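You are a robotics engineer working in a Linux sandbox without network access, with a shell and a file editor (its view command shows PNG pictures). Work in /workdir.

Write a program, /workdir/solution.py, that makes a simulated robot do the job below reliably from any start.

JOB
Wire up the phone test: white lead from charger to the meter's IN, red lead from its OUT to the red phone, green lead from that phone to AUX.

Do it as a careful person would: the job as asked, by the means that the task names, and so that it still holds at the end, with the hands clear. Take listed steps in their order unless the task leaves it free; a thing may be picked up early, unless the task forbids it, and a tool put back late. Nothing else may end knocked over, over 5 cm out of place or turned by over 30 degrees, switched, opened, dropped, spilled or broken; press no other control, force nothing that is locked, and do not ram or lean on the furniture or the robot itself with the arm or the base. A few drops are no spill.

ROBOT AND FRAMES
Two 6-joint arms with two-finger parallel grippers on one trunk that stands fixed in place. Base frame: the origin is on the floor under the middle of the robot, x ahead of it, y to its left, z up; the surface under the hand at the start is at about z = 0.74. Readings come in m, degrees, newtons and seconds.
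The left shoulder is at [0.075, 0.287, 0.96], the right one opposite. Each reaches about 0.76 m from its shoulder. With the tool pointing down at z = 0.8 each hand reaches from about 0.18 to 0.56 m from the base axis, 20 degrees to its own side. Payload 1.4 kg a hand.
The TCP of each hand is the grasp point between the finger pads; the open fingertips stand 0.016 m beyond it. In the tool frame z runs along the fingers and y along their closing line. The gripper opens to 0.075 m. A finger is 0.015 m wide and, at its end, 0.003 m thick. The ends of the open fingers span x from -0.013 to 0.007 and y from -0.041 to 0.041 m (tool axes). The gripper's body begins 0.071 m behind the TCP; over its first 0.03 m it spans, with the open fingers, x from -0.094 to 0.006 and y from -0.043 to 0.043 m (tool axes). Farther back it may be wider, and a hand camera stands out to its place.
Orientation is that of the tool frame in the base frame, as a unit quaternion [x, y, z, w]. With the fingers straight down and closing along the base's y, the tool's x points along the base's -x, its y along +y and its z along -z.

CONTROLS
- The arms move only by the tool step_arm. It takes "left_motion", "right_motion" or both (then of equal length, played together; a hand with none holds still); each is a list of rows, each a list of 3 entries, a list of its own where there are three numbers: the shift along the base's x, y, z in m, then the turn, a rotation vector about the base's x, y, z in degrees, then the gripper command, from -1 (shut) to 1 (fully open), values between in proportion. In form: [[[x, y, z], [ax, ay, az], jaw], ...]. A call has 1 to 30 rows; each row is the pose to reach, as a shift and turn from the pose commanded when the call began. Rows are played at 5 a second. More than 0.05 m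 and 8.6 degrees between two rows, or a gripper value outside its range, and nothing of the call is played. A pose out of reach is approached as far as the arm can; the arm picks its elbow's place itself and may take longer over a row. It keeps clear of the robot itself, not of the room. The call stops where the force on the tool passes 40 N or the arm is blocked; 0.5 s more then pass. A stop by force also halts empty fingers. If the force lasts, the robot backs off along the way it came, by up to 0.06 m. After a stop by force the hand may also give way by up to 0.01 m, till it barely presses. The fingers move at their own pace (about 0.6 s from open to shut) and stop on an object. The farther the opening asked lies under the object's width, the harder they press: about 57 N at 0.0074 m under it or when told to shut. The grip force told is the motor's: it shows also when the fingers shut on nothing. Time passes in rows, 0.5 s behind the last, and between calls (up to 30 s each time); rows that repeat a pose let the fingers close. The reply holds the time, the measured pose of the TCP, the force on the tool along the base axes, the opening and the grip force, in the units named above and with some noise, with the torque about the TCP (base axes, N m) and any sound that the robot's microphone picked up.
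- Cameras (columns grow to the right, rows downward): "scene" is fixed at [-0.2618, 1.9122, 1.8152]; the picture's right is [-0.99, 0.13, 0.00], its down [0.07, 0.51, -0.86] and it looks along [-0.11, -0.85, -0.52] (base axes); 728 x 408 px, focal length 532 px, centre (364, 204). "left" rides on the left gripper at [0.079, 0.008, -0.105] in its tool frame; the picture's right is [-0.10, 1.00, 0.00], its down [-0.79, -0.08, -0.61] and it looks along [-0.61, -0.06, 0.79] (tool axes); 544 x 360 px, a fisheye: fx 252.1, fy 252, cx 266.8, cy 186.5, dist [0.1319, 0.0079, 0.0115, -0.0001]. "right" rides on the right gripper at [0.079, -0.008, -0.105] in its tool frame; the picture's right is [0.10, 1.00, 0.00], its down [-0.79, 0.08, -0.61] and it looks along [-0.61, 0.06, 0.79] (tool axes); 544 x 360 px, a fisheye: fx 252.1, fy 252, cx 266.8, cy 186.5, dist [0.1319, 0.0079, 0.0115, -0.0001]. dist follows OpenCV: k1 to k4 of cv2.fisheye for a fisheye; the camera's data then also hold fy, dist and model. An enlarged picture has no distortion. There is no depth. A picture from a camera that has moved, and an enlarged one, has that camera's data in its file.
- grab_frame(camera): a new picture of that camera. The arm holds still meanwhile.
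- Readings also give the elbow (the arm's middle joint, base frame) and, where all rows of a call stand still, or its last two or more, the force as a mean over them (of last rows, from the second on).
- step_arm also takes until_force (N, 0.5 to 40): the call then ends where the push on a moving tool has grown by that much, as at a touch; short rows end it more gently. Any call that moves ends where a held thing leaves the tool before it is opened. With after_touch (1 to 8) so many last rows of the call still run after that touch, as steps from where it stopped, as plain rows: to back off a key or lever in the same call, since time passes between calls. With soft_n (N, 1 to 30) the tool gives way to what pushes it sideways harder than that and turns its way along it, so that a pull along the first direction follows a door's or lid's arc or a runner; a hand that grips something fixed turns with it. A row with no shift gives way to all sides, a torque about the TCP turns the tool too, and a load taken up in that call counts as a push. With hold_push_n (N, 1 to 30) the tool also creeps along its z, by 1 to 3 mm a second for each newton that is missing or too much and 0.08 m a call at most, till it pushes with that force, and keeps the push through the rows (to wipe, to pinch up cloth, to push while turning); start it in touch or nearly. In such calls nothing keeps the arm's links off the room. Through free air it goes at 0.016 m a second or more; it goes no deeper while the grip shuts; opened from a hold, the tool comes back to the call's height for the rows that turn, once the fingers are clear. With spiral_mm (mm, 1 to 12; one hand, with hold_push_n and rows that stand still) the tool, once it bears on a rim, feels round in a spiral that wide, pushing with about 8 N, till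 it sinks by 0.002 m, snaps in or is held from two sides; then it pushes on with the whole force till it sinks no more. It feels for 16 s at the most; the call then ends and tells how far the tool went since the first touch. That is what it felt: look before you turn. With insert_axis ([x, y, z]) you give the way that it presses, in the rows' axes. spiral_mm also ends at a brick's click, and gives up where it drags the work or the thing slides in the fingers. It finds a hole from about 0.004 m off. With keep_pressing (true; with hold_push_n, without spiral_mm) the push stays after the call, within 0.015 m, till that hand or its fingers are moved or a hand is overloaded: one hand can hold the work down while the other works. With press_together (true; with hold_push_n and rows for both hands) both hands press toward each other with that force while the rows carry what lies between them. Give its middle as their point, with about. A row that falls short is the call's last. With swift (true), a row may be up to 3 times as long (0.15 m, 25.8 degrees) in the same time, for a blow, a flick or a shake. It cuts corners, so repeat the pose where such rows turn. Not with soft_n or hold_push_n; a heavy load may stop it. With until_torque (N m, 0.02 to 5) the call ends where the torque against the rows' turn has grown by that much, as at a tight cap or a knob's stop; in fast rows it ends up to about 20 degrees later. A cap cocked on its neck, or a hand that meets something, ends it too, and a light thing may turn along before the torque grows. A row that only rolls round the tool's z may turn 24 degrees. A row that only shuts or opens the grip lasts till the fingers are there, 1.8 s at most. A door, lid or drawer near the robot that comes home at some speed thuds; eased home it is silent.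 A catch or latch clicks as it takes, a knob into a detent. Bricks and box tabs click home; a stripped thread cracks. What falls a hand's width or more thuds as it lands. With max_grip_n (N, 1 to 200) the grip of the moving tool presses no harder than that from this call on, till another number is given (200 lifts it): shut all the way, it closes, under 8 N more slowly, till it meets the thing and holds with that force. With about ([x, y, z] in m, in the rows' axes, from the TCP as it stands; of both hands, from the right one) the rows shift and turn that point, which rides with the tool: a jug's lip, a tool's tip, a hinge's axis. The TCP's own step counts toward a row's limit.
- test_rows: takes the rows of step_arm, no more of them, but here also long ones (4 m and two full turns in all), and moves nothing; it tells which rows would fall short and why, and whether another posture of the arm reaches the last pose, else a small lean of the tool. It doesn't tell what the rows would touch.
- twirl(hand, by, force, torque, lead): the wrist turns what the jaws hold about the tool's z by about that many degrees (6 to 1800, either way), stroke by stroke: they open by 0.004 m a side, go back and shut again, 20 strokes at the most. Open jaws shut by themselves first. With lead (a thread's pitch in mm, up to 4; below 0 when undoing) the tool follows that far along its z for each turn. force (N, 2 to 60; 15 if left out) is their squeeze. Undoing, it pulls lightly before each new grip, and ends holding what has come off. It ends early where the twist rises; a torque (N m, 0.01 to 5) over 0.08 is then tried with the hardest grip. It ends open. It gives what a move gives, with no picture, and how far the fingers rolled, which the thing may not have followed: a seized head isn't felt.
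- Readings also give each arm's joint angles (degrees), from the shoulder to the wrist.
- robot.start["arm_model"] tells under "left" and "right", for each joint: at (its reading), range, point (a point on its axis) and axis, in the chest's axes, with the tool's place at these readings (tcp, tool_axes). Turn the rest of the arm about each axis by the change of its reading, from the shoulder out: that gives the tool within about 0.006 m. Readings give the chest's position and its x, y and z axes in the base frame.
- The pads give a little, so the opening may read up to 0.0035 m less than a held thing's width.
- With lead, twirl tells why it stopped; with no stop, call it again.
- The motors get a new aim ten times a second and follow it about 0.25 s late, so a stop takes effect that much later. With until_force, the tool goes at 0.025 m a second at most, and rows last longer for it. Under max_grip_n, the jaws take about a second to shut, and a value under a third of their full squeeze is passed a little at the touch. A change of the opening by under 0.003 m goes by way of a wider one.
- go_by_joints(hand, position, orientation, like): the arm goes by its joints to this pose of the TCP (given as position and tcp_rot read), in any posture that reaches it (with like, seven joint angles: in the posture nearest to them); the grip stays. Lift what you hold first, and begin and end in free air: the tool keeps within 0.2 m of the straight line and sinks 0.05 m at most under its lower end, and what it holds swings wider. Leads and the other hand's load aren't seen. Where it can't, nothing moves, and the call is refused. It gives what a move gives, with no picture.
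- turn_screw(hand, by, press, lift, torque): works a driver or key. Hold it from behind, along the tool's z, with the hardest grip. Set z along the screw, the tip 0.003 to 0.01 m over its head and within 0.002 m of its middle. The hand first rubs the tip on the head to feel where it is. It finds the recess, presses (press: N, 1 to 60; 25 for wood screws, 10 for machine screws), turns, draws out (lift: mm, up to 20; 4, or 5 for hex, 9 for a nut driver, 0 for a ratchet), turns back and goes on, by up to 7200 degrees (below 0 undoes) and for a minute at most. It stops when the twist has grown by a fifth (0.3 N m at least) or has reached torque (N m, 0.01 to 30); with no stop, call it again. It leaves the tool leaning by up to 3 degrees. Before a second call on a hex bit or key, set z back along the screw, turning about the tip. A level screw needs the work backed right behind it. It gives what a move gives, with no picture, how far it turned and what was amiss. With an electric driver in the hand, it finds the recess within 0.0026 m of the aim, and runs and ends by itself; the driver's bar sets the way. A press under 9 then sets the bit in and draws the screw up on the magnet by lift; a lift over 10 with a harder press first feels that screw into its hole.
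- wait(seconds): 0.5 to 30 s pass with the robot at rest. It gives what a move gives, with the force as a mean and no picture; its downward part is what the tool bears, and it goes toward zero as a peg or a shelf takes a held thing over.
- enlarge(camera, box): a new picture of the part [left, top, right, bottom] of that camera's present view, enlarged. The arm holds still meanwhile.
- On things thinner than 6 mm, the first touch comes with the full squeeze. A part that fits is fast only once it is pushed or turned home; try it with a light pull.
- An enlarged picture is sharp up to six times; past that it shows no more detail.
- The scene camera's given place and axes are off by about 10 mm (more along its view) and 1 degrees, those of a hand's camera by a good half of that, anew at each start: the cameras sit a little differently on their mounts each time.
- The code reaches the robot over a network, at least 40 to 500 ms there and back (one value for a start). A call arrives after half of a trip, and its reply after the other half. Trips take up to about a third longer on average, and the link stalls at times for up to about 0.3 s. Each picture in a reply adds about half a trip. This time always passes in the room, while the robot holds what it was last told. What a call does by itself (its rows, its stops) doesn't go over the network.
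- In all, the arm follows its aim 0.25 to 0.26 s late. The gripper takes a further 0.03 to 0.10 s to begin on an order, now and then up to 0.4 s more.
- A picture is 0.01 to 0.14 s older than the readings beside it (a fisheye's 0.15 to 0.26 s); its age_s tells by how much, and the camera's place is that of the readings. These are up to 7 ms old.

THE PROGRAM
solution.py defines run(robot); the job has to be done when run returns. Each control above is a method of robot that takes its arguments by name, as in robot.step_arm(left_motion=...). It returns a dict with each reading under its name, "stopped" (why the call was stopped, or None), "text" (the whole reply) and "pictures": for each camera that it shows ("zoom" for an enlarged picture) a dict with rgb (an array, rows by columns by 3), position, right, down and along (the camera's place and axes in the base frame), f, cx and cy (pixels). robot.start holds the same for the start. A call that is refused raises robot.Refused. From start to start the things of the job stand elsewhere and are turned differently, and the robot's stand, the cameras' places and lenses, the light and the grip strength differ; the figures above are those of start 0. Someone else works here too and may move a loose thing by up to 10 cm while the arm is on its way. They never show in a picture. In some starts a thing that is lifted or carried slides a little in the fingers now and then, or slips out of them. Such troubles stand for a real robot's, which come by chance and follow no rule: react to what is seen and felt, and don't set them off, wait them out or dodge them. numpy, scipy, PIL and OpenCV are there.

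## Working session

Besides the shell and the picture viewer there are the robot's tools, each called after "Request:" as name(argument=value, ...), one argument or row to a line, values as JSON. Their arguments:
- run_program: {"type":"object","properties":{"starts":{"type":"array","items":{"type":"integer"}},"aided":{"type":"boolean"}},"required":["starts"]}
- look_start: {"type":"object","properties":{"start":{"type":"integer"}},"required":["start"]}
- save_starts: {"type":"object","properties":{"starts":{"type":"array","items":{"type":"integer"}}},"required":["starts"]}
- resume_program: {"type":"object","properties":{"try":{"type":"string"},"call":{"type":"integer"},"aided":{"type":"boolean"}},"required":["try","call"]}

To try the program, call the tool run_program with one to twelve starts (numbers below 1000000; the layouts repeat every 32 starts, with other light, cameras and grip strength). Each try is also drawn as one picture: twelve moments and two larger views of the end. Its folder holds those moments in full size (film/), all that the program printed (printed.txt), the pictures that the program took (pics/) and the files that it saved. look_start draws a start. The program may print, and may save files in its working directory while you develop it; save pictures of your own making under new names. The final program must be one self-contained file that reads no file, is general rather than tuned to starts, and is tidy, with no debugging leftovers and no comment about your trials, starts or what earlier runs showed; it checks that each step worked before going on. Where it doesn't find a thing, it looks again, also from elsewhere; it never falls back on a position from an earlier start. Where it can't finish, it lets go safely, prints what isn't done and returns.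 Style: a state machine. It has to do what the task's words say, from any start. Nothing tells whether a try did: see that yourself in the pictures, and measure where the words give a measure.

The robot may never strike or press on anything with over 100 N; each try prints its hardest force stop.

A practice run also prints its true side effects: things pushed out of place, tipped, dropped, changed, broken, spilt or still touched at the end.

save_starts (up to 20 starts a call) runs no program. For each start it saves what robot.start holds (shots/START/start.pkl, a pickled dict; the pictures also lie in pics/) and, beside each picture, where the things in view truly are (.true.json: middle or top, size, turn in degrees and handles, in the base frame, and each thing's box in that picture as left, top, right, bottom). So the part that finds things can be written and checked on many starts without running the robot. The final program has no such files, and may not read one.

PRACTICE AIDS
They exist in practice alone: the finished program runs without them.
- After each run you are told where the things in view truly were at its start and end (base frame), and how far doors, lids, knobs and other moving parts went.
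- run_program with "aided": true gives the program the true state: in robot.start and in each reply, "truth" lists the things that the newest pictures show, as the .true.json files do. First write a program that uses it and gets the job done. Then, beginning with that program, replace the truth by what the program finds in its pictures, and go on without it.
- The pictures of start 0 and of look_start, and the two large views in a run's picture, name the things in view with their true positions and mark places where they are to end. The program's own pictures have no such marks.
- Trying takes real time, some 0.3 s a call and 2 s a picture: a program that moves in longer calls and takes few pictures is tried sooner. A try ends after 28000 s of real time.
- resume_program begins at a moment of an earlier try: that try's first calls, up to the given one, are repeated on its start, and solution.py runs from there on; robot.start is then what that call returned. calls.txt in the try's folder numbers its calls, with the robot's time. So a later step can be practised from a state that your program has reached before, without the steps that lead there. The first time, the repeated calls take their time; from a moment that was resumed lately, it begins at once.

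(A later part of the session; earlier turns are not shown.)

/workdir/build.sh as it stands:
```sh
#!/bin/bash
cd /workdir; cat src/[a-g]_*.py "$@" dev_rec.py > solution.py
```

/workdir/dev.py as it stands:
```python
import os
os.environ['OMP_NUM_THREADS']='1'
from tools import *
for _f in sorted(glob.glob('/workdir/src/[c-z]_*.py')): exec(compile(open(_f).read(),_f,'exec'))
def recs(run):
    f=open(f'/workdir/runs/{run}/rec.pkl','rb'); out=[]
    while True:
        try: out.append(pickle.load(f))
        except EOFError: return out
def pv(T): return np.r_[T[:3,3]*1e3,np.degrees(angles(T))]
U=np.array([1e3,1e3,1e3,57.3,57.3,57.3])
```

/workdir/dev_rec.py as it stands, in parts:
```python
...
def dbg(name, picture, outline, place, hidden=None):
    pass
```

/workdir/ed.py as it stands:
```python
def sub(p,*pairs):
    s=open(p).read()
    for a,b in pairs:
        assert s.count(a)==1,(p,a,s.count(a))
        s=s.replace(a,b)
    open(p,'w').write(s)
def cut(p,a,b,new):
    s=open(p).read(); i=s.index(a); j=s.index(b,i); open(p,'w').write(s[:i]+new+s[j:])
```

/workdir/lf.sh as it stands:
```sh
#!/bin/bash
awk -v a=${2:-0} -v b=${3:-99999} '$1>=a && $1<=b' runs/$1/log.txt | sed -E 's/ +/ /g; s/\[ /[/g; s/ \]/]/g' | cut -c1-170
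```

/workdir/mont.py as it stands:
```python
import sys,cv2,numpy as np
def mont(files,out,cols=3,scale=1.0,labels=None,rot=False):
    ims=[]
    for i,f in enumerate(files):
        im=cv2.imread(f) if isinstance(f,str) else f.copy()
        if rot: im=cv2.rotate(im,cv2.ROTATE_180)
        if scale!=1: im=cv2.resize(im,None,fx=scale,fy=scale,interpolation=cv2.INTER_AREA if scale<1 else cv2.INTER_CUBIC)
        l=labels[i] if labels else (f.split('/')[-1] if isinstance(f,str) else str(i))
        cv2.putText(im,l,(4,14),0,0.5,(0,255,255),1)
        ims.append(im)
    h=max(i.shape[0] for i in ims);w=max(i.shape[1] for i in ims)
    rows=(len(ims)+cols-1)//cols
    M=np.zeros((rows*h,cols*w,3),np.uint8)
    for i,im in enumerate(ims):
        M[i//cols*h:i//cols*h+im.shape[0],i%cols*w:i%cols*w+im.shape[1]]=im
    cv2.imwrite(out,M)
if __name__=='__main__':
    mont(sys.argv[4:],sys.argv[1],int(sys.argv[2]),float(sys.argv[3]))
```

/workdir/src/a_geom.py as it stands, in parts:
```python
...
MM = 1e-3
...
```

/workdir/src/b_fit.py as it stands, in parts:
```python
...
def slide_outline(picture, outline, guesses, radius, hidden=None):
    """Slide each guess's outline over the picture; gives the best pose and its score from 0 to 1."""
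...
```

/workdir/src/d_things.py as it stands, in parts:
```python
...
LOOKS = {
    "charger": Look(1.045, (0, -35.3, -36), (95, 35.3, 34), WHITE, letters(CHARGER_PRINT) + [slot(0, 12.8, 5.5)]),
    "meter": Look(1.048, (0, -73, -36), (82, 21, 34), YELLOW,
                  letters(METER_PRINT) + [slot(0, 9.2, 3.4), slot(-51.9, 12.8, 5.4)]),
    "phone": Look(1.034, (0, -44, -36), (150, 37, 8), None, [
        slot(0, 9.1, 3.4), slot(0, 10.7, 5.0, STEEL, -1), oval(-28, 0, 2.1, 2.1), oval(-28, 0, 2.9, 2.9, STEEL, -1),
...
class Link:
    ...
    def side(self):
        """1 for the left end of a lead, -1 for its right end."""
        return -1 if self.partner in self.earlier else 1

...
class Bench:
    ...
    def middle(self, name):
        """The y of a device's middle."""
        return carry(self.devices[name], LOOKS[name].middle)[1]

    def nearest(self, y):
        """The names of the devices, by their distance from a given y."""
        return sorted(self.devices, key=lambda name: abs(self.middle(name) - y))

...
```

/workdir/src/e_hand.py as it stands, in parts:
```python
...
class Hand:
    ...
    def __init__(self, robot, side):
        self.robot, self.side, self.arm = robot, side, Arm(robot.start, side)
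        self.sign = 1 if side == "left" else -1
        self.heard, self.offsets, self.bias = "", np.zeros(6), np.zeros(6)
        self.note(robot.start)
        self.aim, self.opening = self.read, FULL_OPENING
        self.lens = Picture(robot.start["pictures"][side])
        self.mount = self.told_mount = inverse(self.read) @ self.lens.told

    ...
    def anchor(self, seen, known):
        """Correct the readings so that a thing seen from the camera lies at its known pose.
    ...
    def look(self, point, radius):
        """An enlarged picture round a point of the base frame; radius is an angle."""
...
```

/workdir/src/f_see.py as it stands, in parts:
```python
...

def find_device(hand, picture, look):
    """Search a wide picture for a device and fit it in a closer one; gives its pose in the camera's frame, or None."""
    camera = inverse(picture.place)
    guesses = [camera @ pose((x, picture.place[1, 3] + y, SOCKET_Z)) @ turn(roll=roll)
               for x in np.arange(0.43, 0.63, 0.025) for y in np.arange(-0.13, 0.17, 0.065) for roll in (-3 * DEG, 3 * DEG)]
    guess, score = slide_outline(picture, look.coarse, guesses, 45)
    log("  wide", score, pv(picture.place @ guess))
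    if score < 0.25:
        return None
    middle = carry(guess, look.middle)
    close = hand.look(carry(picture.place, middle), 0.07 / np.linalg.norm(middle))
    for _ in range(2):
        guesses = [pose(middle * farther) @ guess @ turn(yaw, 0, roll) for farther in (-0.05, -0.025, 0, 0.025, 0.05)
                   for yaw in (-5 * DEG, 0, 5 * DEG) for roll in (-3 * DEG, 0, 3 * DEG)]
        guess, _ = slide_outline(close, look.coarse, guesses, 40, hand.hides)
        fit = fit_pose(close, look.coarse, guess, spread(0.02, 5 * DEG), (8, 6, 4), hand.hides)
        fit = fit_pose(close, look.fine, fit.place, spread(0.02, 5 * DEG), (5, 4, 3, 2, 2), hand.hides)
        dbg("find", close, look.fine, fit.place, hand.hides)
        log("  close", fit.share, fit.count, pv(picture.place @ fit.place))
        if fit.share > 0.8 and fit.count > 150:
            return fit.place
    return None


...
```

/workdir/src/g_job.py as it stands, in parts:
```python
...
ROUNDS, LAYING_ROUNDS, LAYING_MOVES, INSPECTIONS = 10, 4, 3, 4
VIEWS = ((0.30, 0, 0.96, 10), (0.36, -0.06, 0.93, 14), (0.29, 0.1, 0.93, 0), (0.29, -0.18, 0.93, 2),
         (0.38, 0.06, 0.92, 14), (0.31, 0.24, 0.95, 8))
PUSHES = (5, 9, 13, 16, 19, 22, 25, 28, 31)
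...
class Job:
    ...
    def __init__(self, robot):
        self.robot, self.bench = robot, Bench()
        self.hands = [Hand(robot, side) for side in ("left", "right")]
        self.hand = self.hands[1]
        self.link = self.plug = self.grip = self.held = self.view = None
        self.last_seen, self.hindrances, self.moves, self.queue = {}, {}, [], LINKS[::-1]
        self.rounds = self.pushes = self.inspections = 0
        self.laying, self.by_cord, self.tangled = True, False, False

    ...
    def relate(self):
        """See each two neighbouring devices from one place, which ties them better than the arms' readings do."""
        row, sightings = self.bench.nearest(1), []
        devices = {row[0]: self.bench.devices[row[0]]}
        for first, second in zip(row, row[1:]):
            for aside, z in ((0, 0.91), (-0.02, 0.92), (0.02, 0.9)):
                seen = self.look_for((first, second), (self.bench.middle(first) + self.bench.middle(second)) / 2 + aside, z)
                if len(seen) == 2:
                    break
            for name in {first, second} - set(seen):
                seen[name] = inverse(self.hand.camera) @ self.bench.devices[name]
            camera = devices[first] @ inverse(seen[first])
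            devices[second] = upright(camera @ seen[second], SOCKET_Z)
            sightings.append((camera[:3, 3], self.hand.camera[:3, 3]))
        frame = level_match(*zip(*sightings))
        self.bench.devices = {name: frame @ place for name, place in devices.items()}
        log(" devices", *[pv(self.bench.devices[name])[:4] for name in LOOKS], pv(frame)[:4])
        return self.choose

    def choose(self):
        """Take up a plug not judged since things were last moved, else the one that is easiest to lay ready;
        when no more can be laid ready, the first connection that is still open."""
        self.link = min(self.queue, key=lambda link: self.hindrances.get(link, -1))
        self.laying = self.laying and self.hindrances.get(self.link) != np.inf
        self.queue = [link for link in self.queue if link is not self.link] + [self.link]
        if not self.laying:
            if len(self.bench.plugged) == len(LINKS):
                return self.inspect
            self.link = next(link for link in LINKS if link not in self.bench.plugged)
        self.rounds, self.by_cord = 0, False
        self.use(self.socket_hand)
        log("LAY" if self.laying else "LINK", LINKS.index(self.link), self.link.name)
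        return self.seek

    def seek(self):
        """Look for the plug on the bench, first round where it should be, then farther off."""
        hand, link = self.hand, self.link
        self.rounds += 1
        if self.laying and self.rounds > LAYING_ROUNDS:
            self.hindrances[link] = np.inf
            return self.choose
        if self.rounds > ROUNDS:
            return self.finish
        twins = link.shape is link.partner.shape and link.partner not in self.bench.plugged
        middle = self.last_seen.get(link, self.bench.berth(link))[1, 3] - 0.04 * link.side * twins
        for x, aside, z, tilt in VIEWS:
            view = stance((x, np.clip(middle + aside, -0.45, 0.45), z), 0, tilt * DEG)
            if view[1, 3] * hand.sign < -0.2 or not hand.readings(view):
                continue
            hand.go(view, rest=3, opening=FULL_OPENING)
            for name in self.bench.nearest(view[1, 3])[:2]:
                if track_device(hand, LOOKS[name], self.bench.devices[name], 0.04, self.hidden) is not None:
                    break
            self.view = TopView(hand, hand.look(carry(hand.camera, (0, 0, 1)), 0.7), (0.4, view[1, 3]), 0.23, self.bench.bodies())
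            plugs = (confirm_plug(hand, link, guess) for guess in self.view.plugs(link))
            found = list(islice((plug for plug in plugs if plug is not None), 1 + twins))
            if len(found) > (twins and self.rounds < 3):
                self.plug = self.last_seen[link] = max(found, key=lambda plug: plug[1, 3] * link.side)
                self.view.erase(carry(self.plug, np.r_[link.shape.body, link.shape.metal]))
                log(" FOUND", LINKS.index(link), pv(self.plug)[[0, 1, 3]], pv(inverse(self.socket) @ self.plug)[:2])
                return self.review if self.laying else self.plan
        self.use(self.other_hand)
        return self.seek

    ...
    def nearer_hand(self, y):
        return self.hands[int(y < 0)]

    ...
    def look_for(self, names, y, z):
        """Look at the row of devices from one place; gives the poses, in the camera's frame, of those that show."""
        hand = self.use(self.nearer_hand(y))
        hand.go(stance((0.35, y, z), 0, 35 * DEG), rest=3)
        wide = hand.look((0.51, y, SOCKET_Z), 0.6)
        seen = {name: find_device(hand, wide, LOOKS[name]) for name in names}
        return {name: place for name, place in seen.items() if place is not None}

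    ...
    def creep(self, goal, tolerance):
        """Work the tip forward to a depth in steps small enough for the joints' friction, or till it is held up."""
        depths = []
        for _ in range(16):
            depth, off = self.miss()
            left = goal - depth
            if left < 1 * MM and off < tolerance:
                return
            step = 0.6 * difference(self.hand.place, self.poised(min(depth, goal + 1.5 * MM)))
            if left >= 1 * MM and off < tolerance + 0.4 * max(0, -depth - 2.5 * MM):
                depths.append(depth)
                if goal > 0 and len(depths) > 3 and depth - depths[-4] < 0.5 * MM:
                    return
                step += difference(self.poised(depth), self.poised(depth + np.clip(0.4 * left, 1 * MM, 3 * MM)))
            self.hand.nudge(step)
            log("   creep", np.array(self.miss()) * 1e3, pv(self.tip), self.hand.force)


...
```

```bash
cd /workdir && python replay.py 024_start41 11 28 393-394 417-418 449-450; ./lf.sh 024_start41 30 200 | grep -E 'device|error|LAY ' | cut -c1-110 | head -50
```

```text
32 devices [529.4 225.6 780. -0.6] [527.6 82.2 780. -0.5] [524. -116.6 780. -0.5] [523.1 -275.3 780. -0.5] [1.
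32 LAY 5 the green lead's jack plug in AUX
34 device 0.2 133 [20. 19.8 -2.1 0.8 -0.4 0.1]
35 device 0.0 0 [0.3 0. 0.4 0. -0. -0.]
40 error [-2.9 -14.4 0.] [-0. 0. 0.]
42 error [-2. -16.5 -0.8] [-0. -0. -0.]
59 LAY 4 the green lead's jack plug in the red phone
61 device 0.28 142 [9.1 7. 7.6 0.4 -0.1 -1.2]
62 device 0.23 83 [-10.9 4.1 7. 0.2 0.3 -0.2]
67 error [-17.5 -25.1 -5.] [-0. -0.2 -0.2]
69 error [-14.8 -25.7 -2.7] [-0. -0.2 -0.2]
84 LAY 3 the red lead's small plug in the red phone
86 device 0.15 88 [-17.8 3.6 17.2 0.1 -0.3 -0.2]
87 device 0.0 0 [0. 0. 0. 0. 0. 0.]
91 error [-13.6 -3.4 -7.2] [-0.1 -0.1 -0.2]
93 error [-7.2 -4.1 -5.5] [-0.1 -0.1 -0.2]
113 LAY 2 the red lead's wide plug in the meter's OUT
115 device 1.0 548 [-5.5 10.7 -5.5 0.5 1.1 0.8]
115 error [1.3 -6.1 2.5] [-0.8 -1.1 -0.5]
119 device 0.99 593 [3.1 2.5 0.7 0.4 0.4 0.]
119 error [-2.4 -7.3 0.8] [-0.9 -1.4 -0.9]
124 error [-0. -6.4 3.3] [-0.3 -1.5 -0.8]
126 error [0.6 -5. 3.6] [-0.3 -1.5 -0.8]
141 LAY 1 the white lead's small plug in the meter's IN
143 device 0.99 773 [0. -0.5 -0.7 -0.1 -0.1 0.2]
143 error [0.9 -4.4 2.5] [-0.8 -1.6 -0.8]
147 error [3. -5.6 2.] [-0.3 -1.5 -0.7]
149 error [4.2 -4.3 2.6] [-0.3 -1.5 -0.7]
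168 LAY 0 the white lead's wide plug in the charger
170 device 1.0 558 [2.5 0.9 -2. 0. -0.2 0.4]
170 error [3.2 -1.8 2.8] [-0.5 -1.6 -0.8]
173 LAY 5 the green lead's jack plug in AUX
175 device 0.16 107 [12.9 15.7 -5.2 0.5 -0.1 0.]
176 device 0.11 28 [27.2 1.7 0.3 -0. -0.1 -0.]
179 LAY 4 the green lead's jack plug in the red phone
181 device 0.22 134 [2.5 17.6 2.5 0.6 -0.1 -1.3]
182 device 0.16 46 [-22.4 4.9 5.8 0.2 0.1 -0.1]
185 LAY 3 the red lead's small plug in the red phone
187 device 0.14 86 [-14.9 23.4 17.3 0.2 -0.3 -0.1]
188 device 0.25 116 [-22.2 23.9 -1.9 0.1 0.1 -0.1]
191 LAY 2 the red lead's wide plug in the meter's OUT
193 device 0.99 682 [0.5 -1.2 -1.4 -0.1 0.3 -0.3]
193 error [-0.8 -5.3 3.] [-0.9 -1.3 -0.7]
195 LAY 1 the white lead's small plug in the meter's IN
197 device 0.99 773 [-0.4 0.2 -0.2 0. 0. 0.]
197 error [0.6 -4.3 2.8] [-0.7 -1.5 -0.7]
```

View /workdir/view/a.png

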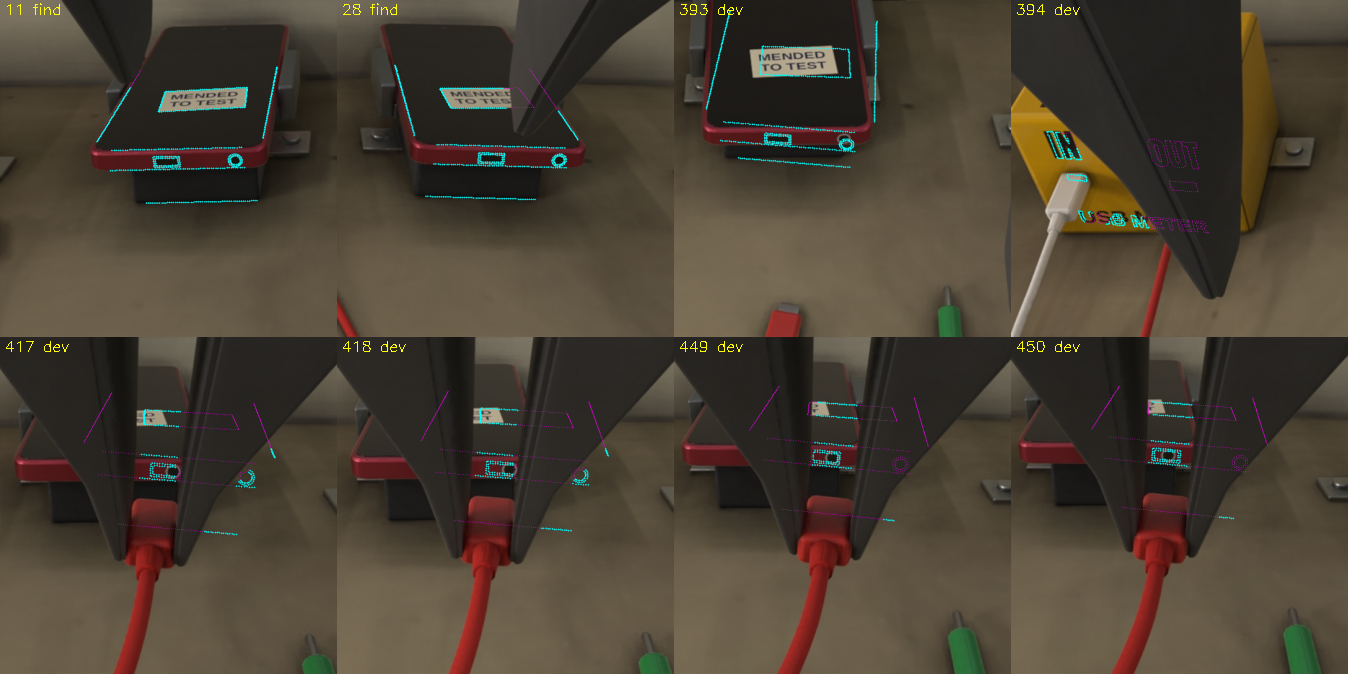

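```bash
cd /workdir && python - <<'E'
from ed import *
sub('src/e_hand.py',
 ('self.heard, self.offsets, self.bias = "", np.zeros(6), np.zeros(6)','self.heard, self.offsets, self.bias, self.lost = "", np.zeros(6), np.zeros(6), True'))
sub('src/f_see.py',
 ('def find_device(hand, picture, look):','def find_device(hand, picture, look, hidden):'),
 ('slide_outline(close, look.coarse, guesses, 40, hand.hides)','slide_outline(close, look.coarse, guesses, 40, hidden)'),
 ('(8, 6, 4), hand.hides)','(8, 6, 4), hidden)'),
 ('(5, 4, 3, 2, 2), hand.hides)\n        dbg("find", close, look.fine, fit.place, hand.hides)','(5, 4, 3, 2, 2), hidden)\n        dbg("find", close, look.fine, fit.place, hidden)'))
sub('src/g_job.py',
 ('find_device(hand, wide, LOOKS[name])','find_device(hand, wide, LOOKS[name], self.hidden)'),
 ('''    def choose(self):''','''    def take_bearings(self):
        """Anchor a hand whose readings may be far off, by a wide search for a device on its side."""
        hand = self.hand
        hand.lost = False
        for name, (aside, z) in product(self.bench.nearest(0.15 * hand.sign)[:2], DEVICE_VIEWS):
            y = self.bench.middle(name) + aside
            seen = self.look_for([name], y, z) if self.nearer_hand(y) is hand else {}
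            if seen:
                hand.anchor(seen[name], self.bench.devices[name])
                break
        return self.seek

    def choose(self):'''),
 ('for aside, z in ((0, 0.91), (-0.02, 0.92), (0.02, 0.9)):','for aside, z in DEVICE_VIEWS:'),
 ('VIEWS = ((0.30, 0, 0.96, 10)','DEVICE_VIEWS = ((0, 0.91), (-0.02, 0.92), (0.02, 0.9))\nBENCH_VIEWS = ((0.30, 0, 0.96, 10)'),
 ('         (0.38, 0.06, 0.92, 14), (0.31, 0.24, 0.95, 8))','               (0.38, 0.06, 0.92, 14), (0.31, 0.24, 0.95, 8))'),
 ('in VIEWS:','in BENCH_VIEWS:'),
 ('''        hand, link = self.hand, self.link
        self.rounds += 1
''','''        hand, link = self.hand, self.link
        if hand.lost:
            return self.take_bearings
        self.rounds += 1
'''),
 ('''        hand = self.hand
        moves = [lambda''','''        hand = self.hand
        hand.lost = True
        moves = [lambda'''))
E
grep -n "VIEWS" src/g_job.py; ./build.sh; python -c "import solution"
for s in 56 63 48 51 58 60 36; do echo "== $s"; grep -E 'SETBACK|OUT \[|WITHDRAW' runs/024_start$s/log.txt | cut -c1-120; grep -E ' error' runs/024_start$s/log.txt | sed -E 's/[][]/ /g' | awk '{for(i=6;i<=8;i++){a=$i<0?-$i:$i; if(a>m[i])m[i]=a}; for(i=3;i<=5;i++){a=$i<0?-$i:$i; if(a>m[i])m[i]=a}} END{print "maxerr",m[3],m[4],m[5],m[6],m[7],m[8]}'; grep PUSHED runs/024_start$s/log.txt | awk '{printf "%s:%s%s ",$3,$4,$5} END{print ""}'; grep -E ' device ' runs/024_start$s/log.txt | awk '$3<0.6{n++} END{print "track fails",n,"of",NR}'; done
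```

```text
52:DEVICE_VIEWS = ((0, 0.91), (-0.02, 0.92), (0.02, 0.9))
53:BENCH_VIEWS = ((0.30, 0, 0.96, 10), (0.36, -0.06, 0.93, 14), (0.29, 0.1, 0.93, 0), (0.29, -0.18, 0.93, 2),
112:            for aside, z in DEVICE_VIEWS:
130:        for name, (aside, z) in product(self.bench.nearest(0.15 * hand.sign)[:2], DEVICE_VIEWS):
166:        for x, aside, z, tilt in BENCH_VIEWS:
== 56
maxerr 6.8 7.1 5.4 2 2.1 2.8
0:16snap 1:13snap 2:16snap 3:13snap 4:19snap 5:16[-1.4 5:13snap 
track fails  of 80
== 63
maxerr 5.9 10.5 2.9 3.1 1.5 3.5
0:13snap 1:9snap 2:16snap 3:13snap 4:16[-3.3 4:16snap 5:16snap 
track fails  of 76
== 48
maxerr 6.7 5.9 8. 2.8 3.7 2.2
0:13snap 1:9snap 2:16snap 3:13snap 4:16snap 5:19snap 
track fails  of 65
== 51
maxerr 5.2 12.8 5.1 3.9 1.5 3.4
0:16snap 1:13snap 2:16snap 3:13snap 4:16snap 5:16snap 
track fails  of 66
== 58
maxerr 10.5 10.9 10.6 1.8 4.1 3.5
0:13snap 1:13snap 2:16snap 3:16snap 4:16snap 5:16snap 
track fails  of 61
== 60
maxerr 4.9 9.4 9.6 2.3 4. 1.5
0:13snap 1:9snap 2:16snap 3:16snap 4:16snap 5:16snap 
track fails  of 62
== 36
maxerr 5.1 11.6 9.2 2.8 4.1 1.5
0:13snap 1:13snap 2:16snap 3:13snap 4:16snap 5:16snap 
track fails  of 69
```

```bash
cd /workdir && for s in 56 63; do n=$(grep PUSHED runs/024_start$s/log.txt | grep -v snap | awk '{print $1}'); echo "== $s $n"; ./lf.sh 024_start$s $((n-40)) $((n+8)) | grep -vE 'down|guess' | cut -c1-130 | tail -52; done
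```

```text
== 56 624
591 creep [-5.3 2.2] [-5.3 -2. 3.5 -0.1 -0.3 -0.2] [-0.9 0.1 0.3]
592 creep [-5.3 1.5] [-5.3 -0.7 3.4 0. -0.2 -0.2] [-2.3 0.6 1.1]
593 device 0.87 415 [-0. -0.2 -0.4 -0.1 -0.1 -0.]
593 error [-1.2 -0.8 1.6] [1.5 1.1 -2.7]
593 aligned [-5. 1.2] [-5. -0.5 3. 0. -0.2 -0.2]
594 creep [-3.2 2.6] [-3.2 -2. 3.2 -0.1 -0. -0.1] [-2.7 -0.1 0.8]
595 creep [-4.2 0.6] [-4.2 -0.9 1.7 -0.1 0.1 0.] [-1. -0.7 1.7]
596 creep [-4.5 1.6] [-4.5 -0.3 0.1 -0.1 0.3 -0.] [-3.6 -0.6 1.]
597 creep [-2.1 0.6] [-2.1 0.1 1.3 -0.1 0.1 0.] [-3.7 -0.2 1.1]
598 device 0.86 409 [-0.1 0.8 0.3 0. 0. 0.1]
598 error [-1.1 -1.5 1.3] [1.4 1.1 -2.7]
598 aligned [-2.1 0.5] [-2.1 -0.5 0.3 -0.1 0.1 -0.1]
599 creep [-2.2 1.2] [-2.2 -0.4 -0.4 0.1 0.3 -0.] [-2.7 -0.8 1.4]
600 creep [-4.2 3.5] [-4.2 -0.3 -1.9 0. 0.4 -0.1] [0. -0.1 0.4]
601 creep [-4. 2.9] [-4. -0.3 -1.4 0. 0.4 -0.1] [3.8 -0.6 -1.7]
602 creep [-5.6 1.8] [-5.6 0.1 0.3 0.1 0.2 -0.] [2.9 -0.5 -2.1]
603 creep [-4.2 0.8] [-4.2 -0.5 0.8 -0.1 0.1 -0.1] [-2.3 0. -1.1]
604 creep [-0.5 1.3] [-0.5 -0.6 1.3 0.1 -0.2 -0.] [-5.4 0.1 1.6]
605 creep [-0.5 1.3] [-0.5 -0.6 1.3 0.1 -0.2 -0.] [-4.8 -0.4 2.8]
606 creep [-0.6 0.8] [-0.6 -0.2 1.1 0.1 -0.1 -0.] [-4.4 -0.5 3.1]
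607 creep [-0.5 0.9] [-0.5 -0.2 1.1 0.1 -0.1 -0.] [-4.2 -0.1 3.7]
608 creep [-0.6 0.4] [-0.6 -0.1 0.7 0.1 -0.1 -0.] [-5.9 -0.3 5.9]
609 creep [-0.5 0.2] [-0.5 0. 0.4 -0.1 -0.1 -0.1] [-8.2 -0.7 7.]
610 creep [-0.4 1.7] [-0.4 -1.1 -1.1 -0.3 0.6 -0.1] [-9.1 0.1 8.2]
611 creep [-0.5 1.3] [-0.5 -0.7 -0.9 -0.3 0.6 -0.1] [-5. 0.7 6.1]
612 creep [-1.2 1.9] [-1.2 0.5 -1.3 -0. 0.4 0.1] [0.6 0.1 1.]
613 creep [-0.9 2.5] [-0.9 1.2 -1.8 -0.1 -0. 0.3] [1.2 -0.6 -0.3]
614 creep [-1. 1.5] [-1. -0.1 -1.2 -0.1 -0.2 0.2] [2. -0.8 -1.9]
614 touch [-1. -0.1 -1.2 -0.1 -0.2 0.2] [2. -0.8 -1.9]
614 PUSH
615 press 5 0.0 [1. 0.7 0.3 -0.1 -0.2 0.3] [-6.6 0.2 -2.2] 
616 press 9 1.99 [2.3 1.2 1.5 0. -0.3 0.2] [-12. 0.3 -0.1] 
617 press 13 3.29 [4. 1.3 2.2 0.2 -0. 0.3] [-22.7 0.4 3.7] 
618 press 16 4.99 [5.1 1.3 2.5 0.1 -0. 0.3] [-26.9 -0.2 4.8] 
619 device 0.89 413 [5.9 0. 3.3 0.1 -1. -0.]
619 error [-6.8 -1.4 -1.3] [1.4 2.1 -2.8]
619 under 16 [-0.8 1.5 -1.2 -0.1 1. 0.3]
620 press 8.0 6.21 [-3.8 1.2 -3.2 -0.1 1.7 0.3] [-16.6 0.3 5.5] 
621 press 0 3.39 [-6.8 2. -5.2 0. 1.5 0.2] [1.8 -1.3 -0.9] 
622 press -3 0.38 [-16.7 0.6 -8.8 -0.3 3.1 0.2] [0.1 0.4 -1.7] 
623 press 0 0.0 [-6.9 1.5 -3.5 -0.1 0.8 0.1] [1.9 -0.6 -2.] 
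624 device 0.88 415 [-5.4 -0.5 -2.4 -0.1 0.7 0.]
624 error [-1.5 -1. 0.6] [1.4 1.3 -2.7]
624 PUSHED 5 16 [-1.4 2.2 -1.5 0. 0.1 0.1] 14.0
625 press -4 0.11 [-16.2 1.6 -9. -0. 3.3 0.4] [-1.4 0.3 -0.] 
626 MEASURE
628 held 1.0 32 [1.5 -0.1 1.2 0.8 -3.1 -0.1] 7.6
628 ALIGN
630 device 0.87 366 [-0.7 -1.5 -0.8 0.1 0.2 -0.4]
630 error [-1. 0.5 1.2] [1.7 1.1 -2.8]
632 device 0.85 412 [0.4 1.8 -0.6 0. 0. 0.2]
632 error [-1.4 -1.3 1.7] [1.5 1.1 -2.8]
== 63 579
546 width 7.2
547 MEASURE
549 held 1.0 21 [0.5 -0.2 0.1 0.4 0.7 -0.] 7.2
549 ALIGN
551 device 0.98 143 [3.1 1.7 1.1 -0.1 -0.7 -0.1]
551 error [0.6 -7.3 -1.1] [0.5 0.4 -3.2]
553 device 0.9 173 [0.6 -2.7 -0.7 -0.4 0. -0.1]
553 error [0.1 -5.1 -0.7] [0.8 0.4 -2.8]
554 creep [-13.9 1.] [-13.9 -0.2 5.7 0.1 -0.4 0.3] [-3.9 -1. 1.1]
555 creep [-5.8 5.] [-5.8 2.9 5.9 0.1 -0.8 0.4] [-2.9 -2. 1.2]
556 creep [-6. 2.5] [-6. 1.1 4.2 0.1 -0.5 0.2] [-4.1 -1.5 0.9]
557 creep [-6.2 0.8] [-6.2 -0.1 2.9 -0.1 -0.4 0.1] [-2.5 -1. 1.3]
558 device 0.99 192 [0.2 -0.4 -0.4 -0.1 0.1 -0.1]
558 error [-0.1 -4.9 -0.4] [0.8 0.3 -2.6]
558 aligned [-6.2 1.6] [-6.2 0.5 3.6 -0. -0.4 0.2]
559 creep [-4.4 0.8] [-4.4 0.1 2.3 0.1 -0.2 0.] [-3.3 -1.6 0.8]
560 creep [-3.8 0.7] [-3.8 -0.6 0.8 0.1 -0.1 -0.1] [-3.2 -1.6 0.8]
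561 device 1.0 204 [-0.3 -0.2 -0. 0.1 0. 0.]
561 error [0.1 -4.6 -0.3] [0.8 0.3 -2.7]
561 aligned [-3.5 0.2] [-3.5 -0.2 1.1 -0. -0.1 -0.1]
562 creep [-2.2 0.3] [-2.2 -0.3 1. -0. -0.2 -0.1] [-4.4 -2.1 1.5]
563 creep [-0.3 1.1] [-0.3 -0.7 0.9 -0.2 0.1 -0.2] [-3.5 -1.4 0.5]
564 creep [-0.8 0.9] [-0.8 -0.7 -0.3 -0.1 0.4 -0.4] [-2.5 -1. 1.2]
565 creep [-3.8 4.5] [-3.8 -2.1 -2.7 -0.1 0.7 -0.5] [-0.2 0.9 0.1]
566 creep [-4.7 4.6] [-4.7 -1.8 -2.7 -0. 0.7 -0.5] [3.1 0.7 -1.6]
567 creep [-4.4 2.4] [-4.4 -0.2 -0.9 0.2 0.4 -0.2] [4. 2.1 -1.9]
568 creep [-5.4 1.6] [-5.4 0.2 0.3 0.2 0. 0.1] [4. 2.6 -2.1]
569 creep [-3.4 0.3] [-3.4 -0.3 1.4 0.1 -0.2 0.1] [-1.3 -0.6 -0.5]
569 touch [-3.4 -0.3 1.4 0.1 -0.2 0.1] [-1.3 -0.6 -0.5]
569 PUSH
570 press 5 0.0 [0.7 -0.1 4.7 -0. -0.8 0.2] [-6. -1.9 -2.6] 
571 press 9 3.9 [2.3 -0.9 6.1 -0.2 -0.3 0.1] [-15.5 -3.4 0.9] 
572 press 13 5.6 [3.6 -1.2 6.2 -0.1 -0.1 0.] [-21.9 -3.5 4.4] 
573 press 16 7.0 [4.7 -1.7 6.5 0.1 0. -0.2] [-24.6 -3. 4.] 
574 device 0.82 193 [6. -1.4 3.3 -0.3 -1. 0.1]
574 error [-5.5 -3.4 -2.9] [0.7 1.3 -2.4]
574 under 16 [-0.9 -0. 3.4 0.3 1. -0.2]
575 press 8.0 8.3 [-3.5 0.4 1. 0.6 1.6 -0.] [-15.8 -2.3 3.7] 
576 press 0 5.9 [-5.4 1.7 -1.7 0.9 1.7 0.1] [-0.4 -0.2 -0.6] 
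577 press -3 4.0 [-13.9 0.3 -6.9 1.1 3. -0.3] [1.3 0.2 -1.] 
578 press 0 0.0 [-9.2 2.1 -3.1 1.1 1.5 0.3] [2.8 0.9 -1.9] 
579 device 0.98 208 [-5.9 3.6 -2. 0.5 0.8 0.]
579 error [-0. -6.6 -1.5] [0.7 0.5 -2.9]
579 PUSHED 4 16 [-3.3 -1.1 -1.2 0.4 0.7 0.2] 14.0
580 MEASURE
582 held 1.0 21 [0.6 -0.1 0.4 0.4 -0.6 -0.] 7.2
582 ALIGN
584 device 1.0 180 [-0.8 0.2 -0.2 0.2 0.1 0.]
584 error [0.8 -6.5 -1.2] [0.5 0.4 -3.1]
586 device 0.93 166 [1.3 -2.2 -1. -0.4 0.1 -0.1]
586 error [-0.4 -4.8 -0.4] [0.7 0.4 -2.7]
587 creep [-15.1 2.2] [-15.1 -0.3 7.6 0.4 -0.6 0.1] [-3.3 -1.9 1.8]
```

```bash
cd /workdir && python - <<'E'
from ed import *
sub('src/g_job.py',("if goal > 0 and len(depths) > 3 and depth - depths[-4] < 0.5 * MM:","if goal > 0 and depth > -1.6 * MM and len(depths) > 3 and depth - depths[-4] < 0.5 * MM:"))
E
./build.sh; for r in runs/02[1-4]_*; do echo -n "$(basename $r): "; grep ' held ' $r/log.txt | grep -v SETBACK | sed -E 's/[][]/ /g' | awk '{printf "(%s|%s,%s,%s) ",$3,$5,$7,$9} END{print ""}' | cut -c1-200; done; grep -h SETBACK runs/0*/log.txt | cut -d' ' -f3- | cut -c1-90 | sort | uniq -c | sort -rn | head; cat runs/024_start56/printed.txt; ls runs/024_start56
```

```text
021_start13: (1.0|0.4,-1.,0.9) (0.99|0.9,-1.7,4.4) 
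021_start20: (1.0|0.4,-0.7,0.1) (0.87|1.8,2.3,-0.2) (1.0|0.3,-0.6,-0.3) (0.96|0.4,-0.5,-0.4) (1.0|0.6,-0.4,0.6) (1.0|0.8,0.6,-0.) 
021_start25: (0.99|-0.3,-0.9,0.2) (0.99|0.4,-0.6,0.) (1.0|-0.6,-1.3,-0.7) (0.94|0.3,-0.3,-1.4) 
021_start3: (0.97|-0.5,-0.7,-0.4) (0.94|-0.1,1.,1.6) (0.99|-1.6,-1.,0.1) (0.97|-0.9,-0.1,-0.5) (0.97|-0.9,-0.1,-0.4) (1.0|-0.2,-0.4,1.6) (0.93|-0.3,-0.2,1.) 
022_start12: (1.0|-0.1,-0.8,0.1) (0.99|-0.4,-0.7,-0.1) (1.0|-0.5,-0.3,-1.1) (0.99|-0.5,-0.5,-0.8) (1.0|-0.1,0.2,-0.4) (1.0|-0.,0.2,-0.2) 
022_start13: (1.0|1.,-0.8,0.5) (0.88|0.6,0.2,3.1) 
022_start17: 
022_start25: (0.99|0.6,-0.8,-0.4) (1.0|1.5,-0.4,-0.) (1.0|-0.3,-1.1,0.2) (0.97|-1.7,-0.5,-0.2) (1.0|0.,0.2,-0.1) (1.0|-0.3,-0.1,0.1) 
023_start13: (1.0|-0.9,-0.3,0.5) (0.91|0.6,-0.1,-0.9) (1.0|-0.6,-0.9,-0.3) (0.99|0.1,-0.4,-0.4) (1.0|-0.5,-0.6,0.9) (1.0|-0.3,-0.4,-0.3) 
023_start17: (0.98|-0.3,-0.5,0.2) (0.88|-0.3,-0.3,0.4) (0.98|-1.6,-1.,-0.2) (0.94|-0.4,-0.4,0.2) (0.93|-0.1,-0.2,-0.2) (1.0|0.,-0.,0.4) 
023_start21: (0.99|0.5,-0.8,0.4) (0.99|0.1,-0.4,0.1) (1.0|-1.3,-0.9,0.1) (1.0|-0.8,-0.7,0.5) (1.0|0.7,0.5,0.2) (1.0|0.2,0.6,0.4) 
023_start23: (0.99|0.,-0.7,0.1) (0.93|0.3,0.3,0.8) (0.99|-1.1,-1.5,0.2) (0.99|-0.3,-0.3,-0.2) (1.0|0.1,-0.7,-0.7) (1.0|0.1,1.,-0.1) 
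024_start36: (0.99|0.4,-0.3,-0.2) (0.99|0.,0.1,-0.4) (0.99|-1.6,-1.6,0.4) (0.96|-0.4,-0.3,-0.3) (1.0|0.4,-0.5,0.8) (1.0|0.6,-0.1,0.2) 
024_start41: (1.0|0.1,-0.7,-0.7) (0.94|0.4,0.4,-0.1) (1.0|-0.1,-1.2,-0.2) (0.98|0.9,1.2,-4.1) (0.99|-1.,1.,-3.4) (0.99|0.5,0.5,-2.8) (0.99|-0.8,-0.1,-2.) (0.97|-1.1,-0.1,-2.) (0.99|-0.,0.4,-2.7) (0.98|-0.1,-0.1,-0
024_start48: (1.0|0.4,-0.8,-0.3) (0.99|1.2,0.1,2.7) (1.0|-0.4,-1.1,-0.) (0.99|-0.7,-0.8,-0.4) (1.0|0.3,0.2,-0.2) (1.0|0.1,0.2,1.6) 
024_start51: (1.0|-1.,-1.,0.) (0.91|0.5,0.5,0.3) (1.0|-1.1,-1.3,0.) (0.97|-0.2,-0.6,0.2) (1.0|-0.5,-0.7,-0.) (1.0|0.6,1.2,-0.6) 
024_start56: (0.99|-0.6,-0.6,0.) (0.93|0.3,0.3,0.1) (1.0|0.2,-0.5,-1.2) (0.97|0.6,-0.3,-0.6) (1.0|0.1,-1.3,-0.1) (0.85|0.7,0.3,-1.3) (1.0|1.5,1.2,-3.1) 
024_start58: (0.98|0.3,-1.,0.) (0.98|1.,-0.2,-0.4) (0.99|-0.6,-1.,0.3) (0.98|-2.1,-0.7,0.) (1.0|-0.3,-0.1,-0.5) (1.0|-0.3,-0.4,0.7) 
024_start60: (0.98|0.2,-0.6,-0.1) (0.86|0.2,0.,-0.3) (1.0|-1.7,-1.2,0.) (0.98|0.4,-0.5,-0.3) (1.0|0.8,0.4,-0.2) (1.0|0.5,1.,-0.5) 
024_start63: (0.97|-0.6,-0.7,0.2) (0.78|0.,0.5,-0.8) (0.9|1.1,-0.5,12.9) (0.8|0.,-0.,0.2) (1.0|-1.5,-1.,-0.7) (0.97|-0.4,-0.3,-0.7) (1.0|0.5,0.1,0.7) (1.0|0.6,0.4,-0.6) (1.0|-0.2,-0.2,-0.6) 
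      8 the phone is not where it was
      5 stopped in row 4 (left hand): the force on the tool passed its limit at 56 N (the readings
      3 stopped in row 3 (left hand): the force on the tool passed its limit at 40 N (the readings
      2 what the camera sees does not agree with the readings
      2 stopped in row 4 (left hand): the force on the tool passed its limit at 57 N (the readings
      1 stopped in row 8 (left hand): the force on the tool passed its limit at 47 N (the readings
      1 stopped in row 7 (left hand): the force on the tool passed its limit at 50 N (the readings
      1 stopped in row 5 (left hand): the force on the tool passed its limit at 50 N (the readings
      1 stopped in row 4 (left hand): the force on the tool passed its limit at 53 N (the readings
      1 stopped in row 4 (left hand): the force on the tool passed its limit at 52 N (the readings
All three leads are plugged in.
calls.txt
film
film.png
log.txt
pics
printed.txt
rec.pkl
solution.py
```

```bash
cd /workdir && grep ' held ' runs/024_start63/log.txt | head -5; grep ' held ' runs/024_start60/log.txt | head -2; n=$(grep ' held ' runs/024_start63/log.txt | sed -n 2,4p | awk '{printf "%s ",$1}'); python replay.py 024_start63 $n
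```

```text
274  held 0.97 56 [-0.6  0.1 -0.7  0.1  0.2  0.2] 14.6
341  held 0.78 34 [ 0.   0.4  0.5  0.4 -0.8  0.6] 11.2
343  held 0.9 26 [ 1.1  0.3 -0.5  0.1 12.9  0.4] 11.2
369  held 0.8 35 [ 0.   0.1 -0.  -0.2  0.2  0.6] 11.4
433  held 1.0 69 [-1.5 -0.2 -1.  -0.2 -0.7 -1.6] 14.9
206  held 0.98 65 [ 0.2  0.1 -0.6  0.1 -0.1  0.5] 14.8
273  held 0.86 42 [ 0.2 -0.1  0.  -0.6 -0.3 -0.4] 11.4
```

View /workdir/view/a.png

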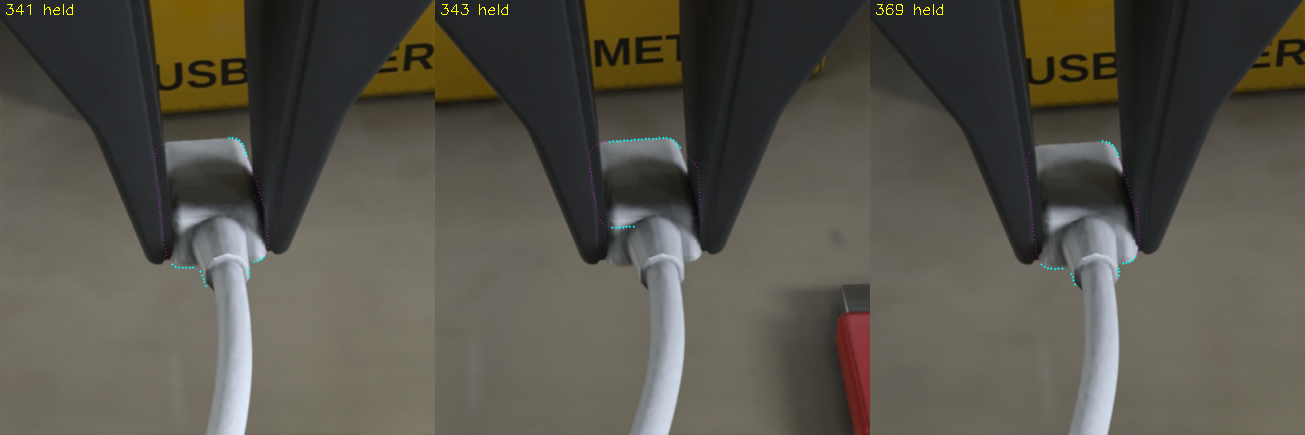

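```bash
cd /workdir && cat harvest.py ft.py t_held.py | head -120
```

```text
"""harvest.py runs...: store the inputs of the plug fits"""
import os,sys
os.environ['OMP_NUM_THREADS']='1'
import pickle,glob,numpy as np,cv2
for run in sys.argv[1:]:
    f=open(f'runs/{run}/rec.pkl','rb')
    pngs=sorted((p for p in glob.glob(f'runs/{run}/pics/*.png') if not os.path.basename(p).startswith('000_')),key=lambda p:int(os.path.basename(p).split('_')[0]))
    class Done(BaseException): pass
    class Robot:
        class Refused(Exception): pass
        start=pickle.load(f)[2]; n=0
        def __getattr__(s,name):
            def call(**kw):
                try: nm,k,out=pickle.load(f)
                except EOFError: raise Done
                s.n+=1
                if nm!=name: print('diverged',s.n); raise Done
                if isinstance(out,str): raise s.Refused(out)
                for v in out.get('pictures',{}).values():
                    s.png=pngs.pop(0); s.meta=dict(v); v['rgb']=cv2.imread(s.png)[:,:,::-1]
                return out
            return call
    G={}; exec(compile(open(f'runs/{run}/solution.py').read(),'s','exec'),G); R=Robot(); data=[]
    G['log']=lambda *a:None
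    def wrap(name):
        fn=G[name]
        def w(hand,*a):
            out=fn(hand,*a)
            args=[('link',G['LINKS'].index(x)) if isinstance(x,G['Link']) else None if isinstance(x,G['Picture']) else x for x in a]
            data.append(dict(kind=name,run=run,n=R.n,png=R.png,meta=R.meta,mount=hand.mount,place=hand.place,width=hand.width,args=args,out=(out.place,out.share,out.count) if hasattr(out,'place') else out))
            return out
        G[name]=w
    for n in ('fit_lying_plug','fit_held_plug','seat_error'): wrap(n)
    try: G['_run'](R)
    except Done: pass
    pickle.dump(data,open(f'runs/{run}/fits.pkl','wb')); print(run,len(data))
from dev import *
import dev
_ims=[];_labs=[];_on=[False]
def log(*a): pass
def dbg(name,p,outline,place,hidden=None):
    if not _on[0]: return
    im=np.ascontiguousarray(np.clip(p.rgb,0,255).astype(np.uint8)[:,:,::-1])
    e=outline(place); px,_=e.drawn(p,place); h=hidden(carry(place,e.points)) if hidden else np.zeros(len(px),bool)
    for (u,v),hh in zip(px,h):
        if p.holds(np.array([u,v])): cv2.circle(im,(int(round(u)),int(round(v))),0 if hh else 1,(255,0,255) if hh else (255,255,0),-1)
    _ims.append(cv2.rotate(im,cv2.ROTATE_180)); _labs.append(_on[0])
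class FakeHand:
    hides=Hand.hides
    def __init__(s,d):
        s.mount,s.place,s.width=d['mount'],d['place'],d['width']; s.camera=s.place@s.mount
        m=dict(d['meta']); m['rgb']=cv2.imread(d['png'])[:,:,::-1]; s.pic=Picture(m); s.pic.place=s.camera
    def look(s,*a): return s.pic
def cases(kind,runs=None):
    out=[]
    for f in sorted(glob.glob('runs/*/fits.pkl')):
        if runs and not any(r in f for r in runs): continue
        out+=[d for d in pickle.load(open(f,'rb')) if d['kind']==kind]
    return out
def call(fn,d,draw=False):
    h=FakeHand(d); _on[0]=draw and f"{d['run']} {d['n']}"
    a=[LINKS[x[1]] if isinstance(x,tuple) and x and x[0]=='link' else h.pic if x is None else x for x in d['args']]
    return fn(h,*a)
def show(cols=4,s=0.62): mont(_ims,'view/a.png',cols,s,_labs)
dev.log=log; dev.dbg=dbg
import tools; tools.log=log; tools.dbg=dbg
from ft import *
import sys
np.set_printoptions(precision=1,suppress=True,linewidth=200)
for i,d in enumerate(cases('fit_held_plug')):
    f=call(fit_held_plug,d,str(i) in sys.argv)
    print(i,d['run'],d['n'],d['args'][0][1],'old',round(d['out'][1],2),pv(inverse(d['args'][1])@d['out'][0]),'new',round(f.share,2),f.count,pv(inverse(d['args'][1])@f.place))
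import ft
if ft._ims: show()
```

```bash
cd /workdir && (python harvest.py 023_start13 023_start17 023_start21 023_start23 024_start56 024_start63 > /tmp/h1.txt 2>&1 &  python harvest.py 024_start41 024_start48 024_start51 024_start58 024_start60 024_start36 > /tmp/h2.txt 2>&1; wait); cat /tmp/h1.txt /tmp/h2.txt; cat dev.py
```

```text
Still running in the background as job /tmp/bash_jobs.1000/35982d203a42 (pid 7426).
```

```bash
cd /workdir && cat /tmp/h1.txt /tmp/h2.txt; ps aux | grep harvest | head; ls runs/02[34]*/fits.pkl; cat dev.py
```

```text
All three leads are plugged in.
023_start13 96
All three leads are plugged in.
023_start17 72
All three leads are plugged in.
023_start21 61
All three leads are plugged in.
023_start23 76
All three leads are plugged in.
024_start56 78
All three leads are plugged in.
024_start63 79
Not done: the red lead's small plug in the red phone; the green lead's jack plug in the red phone; the green lead's jack plug in AUX
024_start41 76
All three leads are plugged in.
024_start48 68
All three leads are plugged in.
024_start51 74
All three leads are plugged in.
024_start58 55
All three leads are plugged in.
024_start60 61
All three leads are plugged in.
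024_start36 74
agent     7640 25.0  0.0   4320  2600 ?        S    23:51   0:00 grep harvest
runs/023_start13/fits.pkl
runs/023_start17/fits.pkl
runs/023_start21/fits.pkl
runs/023_start23/fits.pkl
runs/024_start36/fits.pkl
runs/024_start41/fits.pkl
runs/024_start48/fits.pkl
runs/024_start51/fits.pkl
runs/024_start56/fits.pkl
runs/024_start58/fits.pkl
runs/024_start60/fits.pkl
runs/024_start63/fits.pkl
import os
os.environ['OMP_NUM_THREADS']='1'
from tools import *
for _f in sorted(glob.glob('/workdir/src/[c-z]_*.py')): exec(compile(open(_f).read(),_f,'exec'))
def recs(run):
    f=open(f'/workdir/runs/{run}/rec.pkl','rb'); out=[]
    while True:
        try: out.append(pickle.load(f))
        except EOFError: return out
def pv(T): return np.r_[T[:3,3]*1e3,np.degrees(angles(T))]
U=np.array([1e3,1e3,1e3,57.3,57.3,57.3])
```

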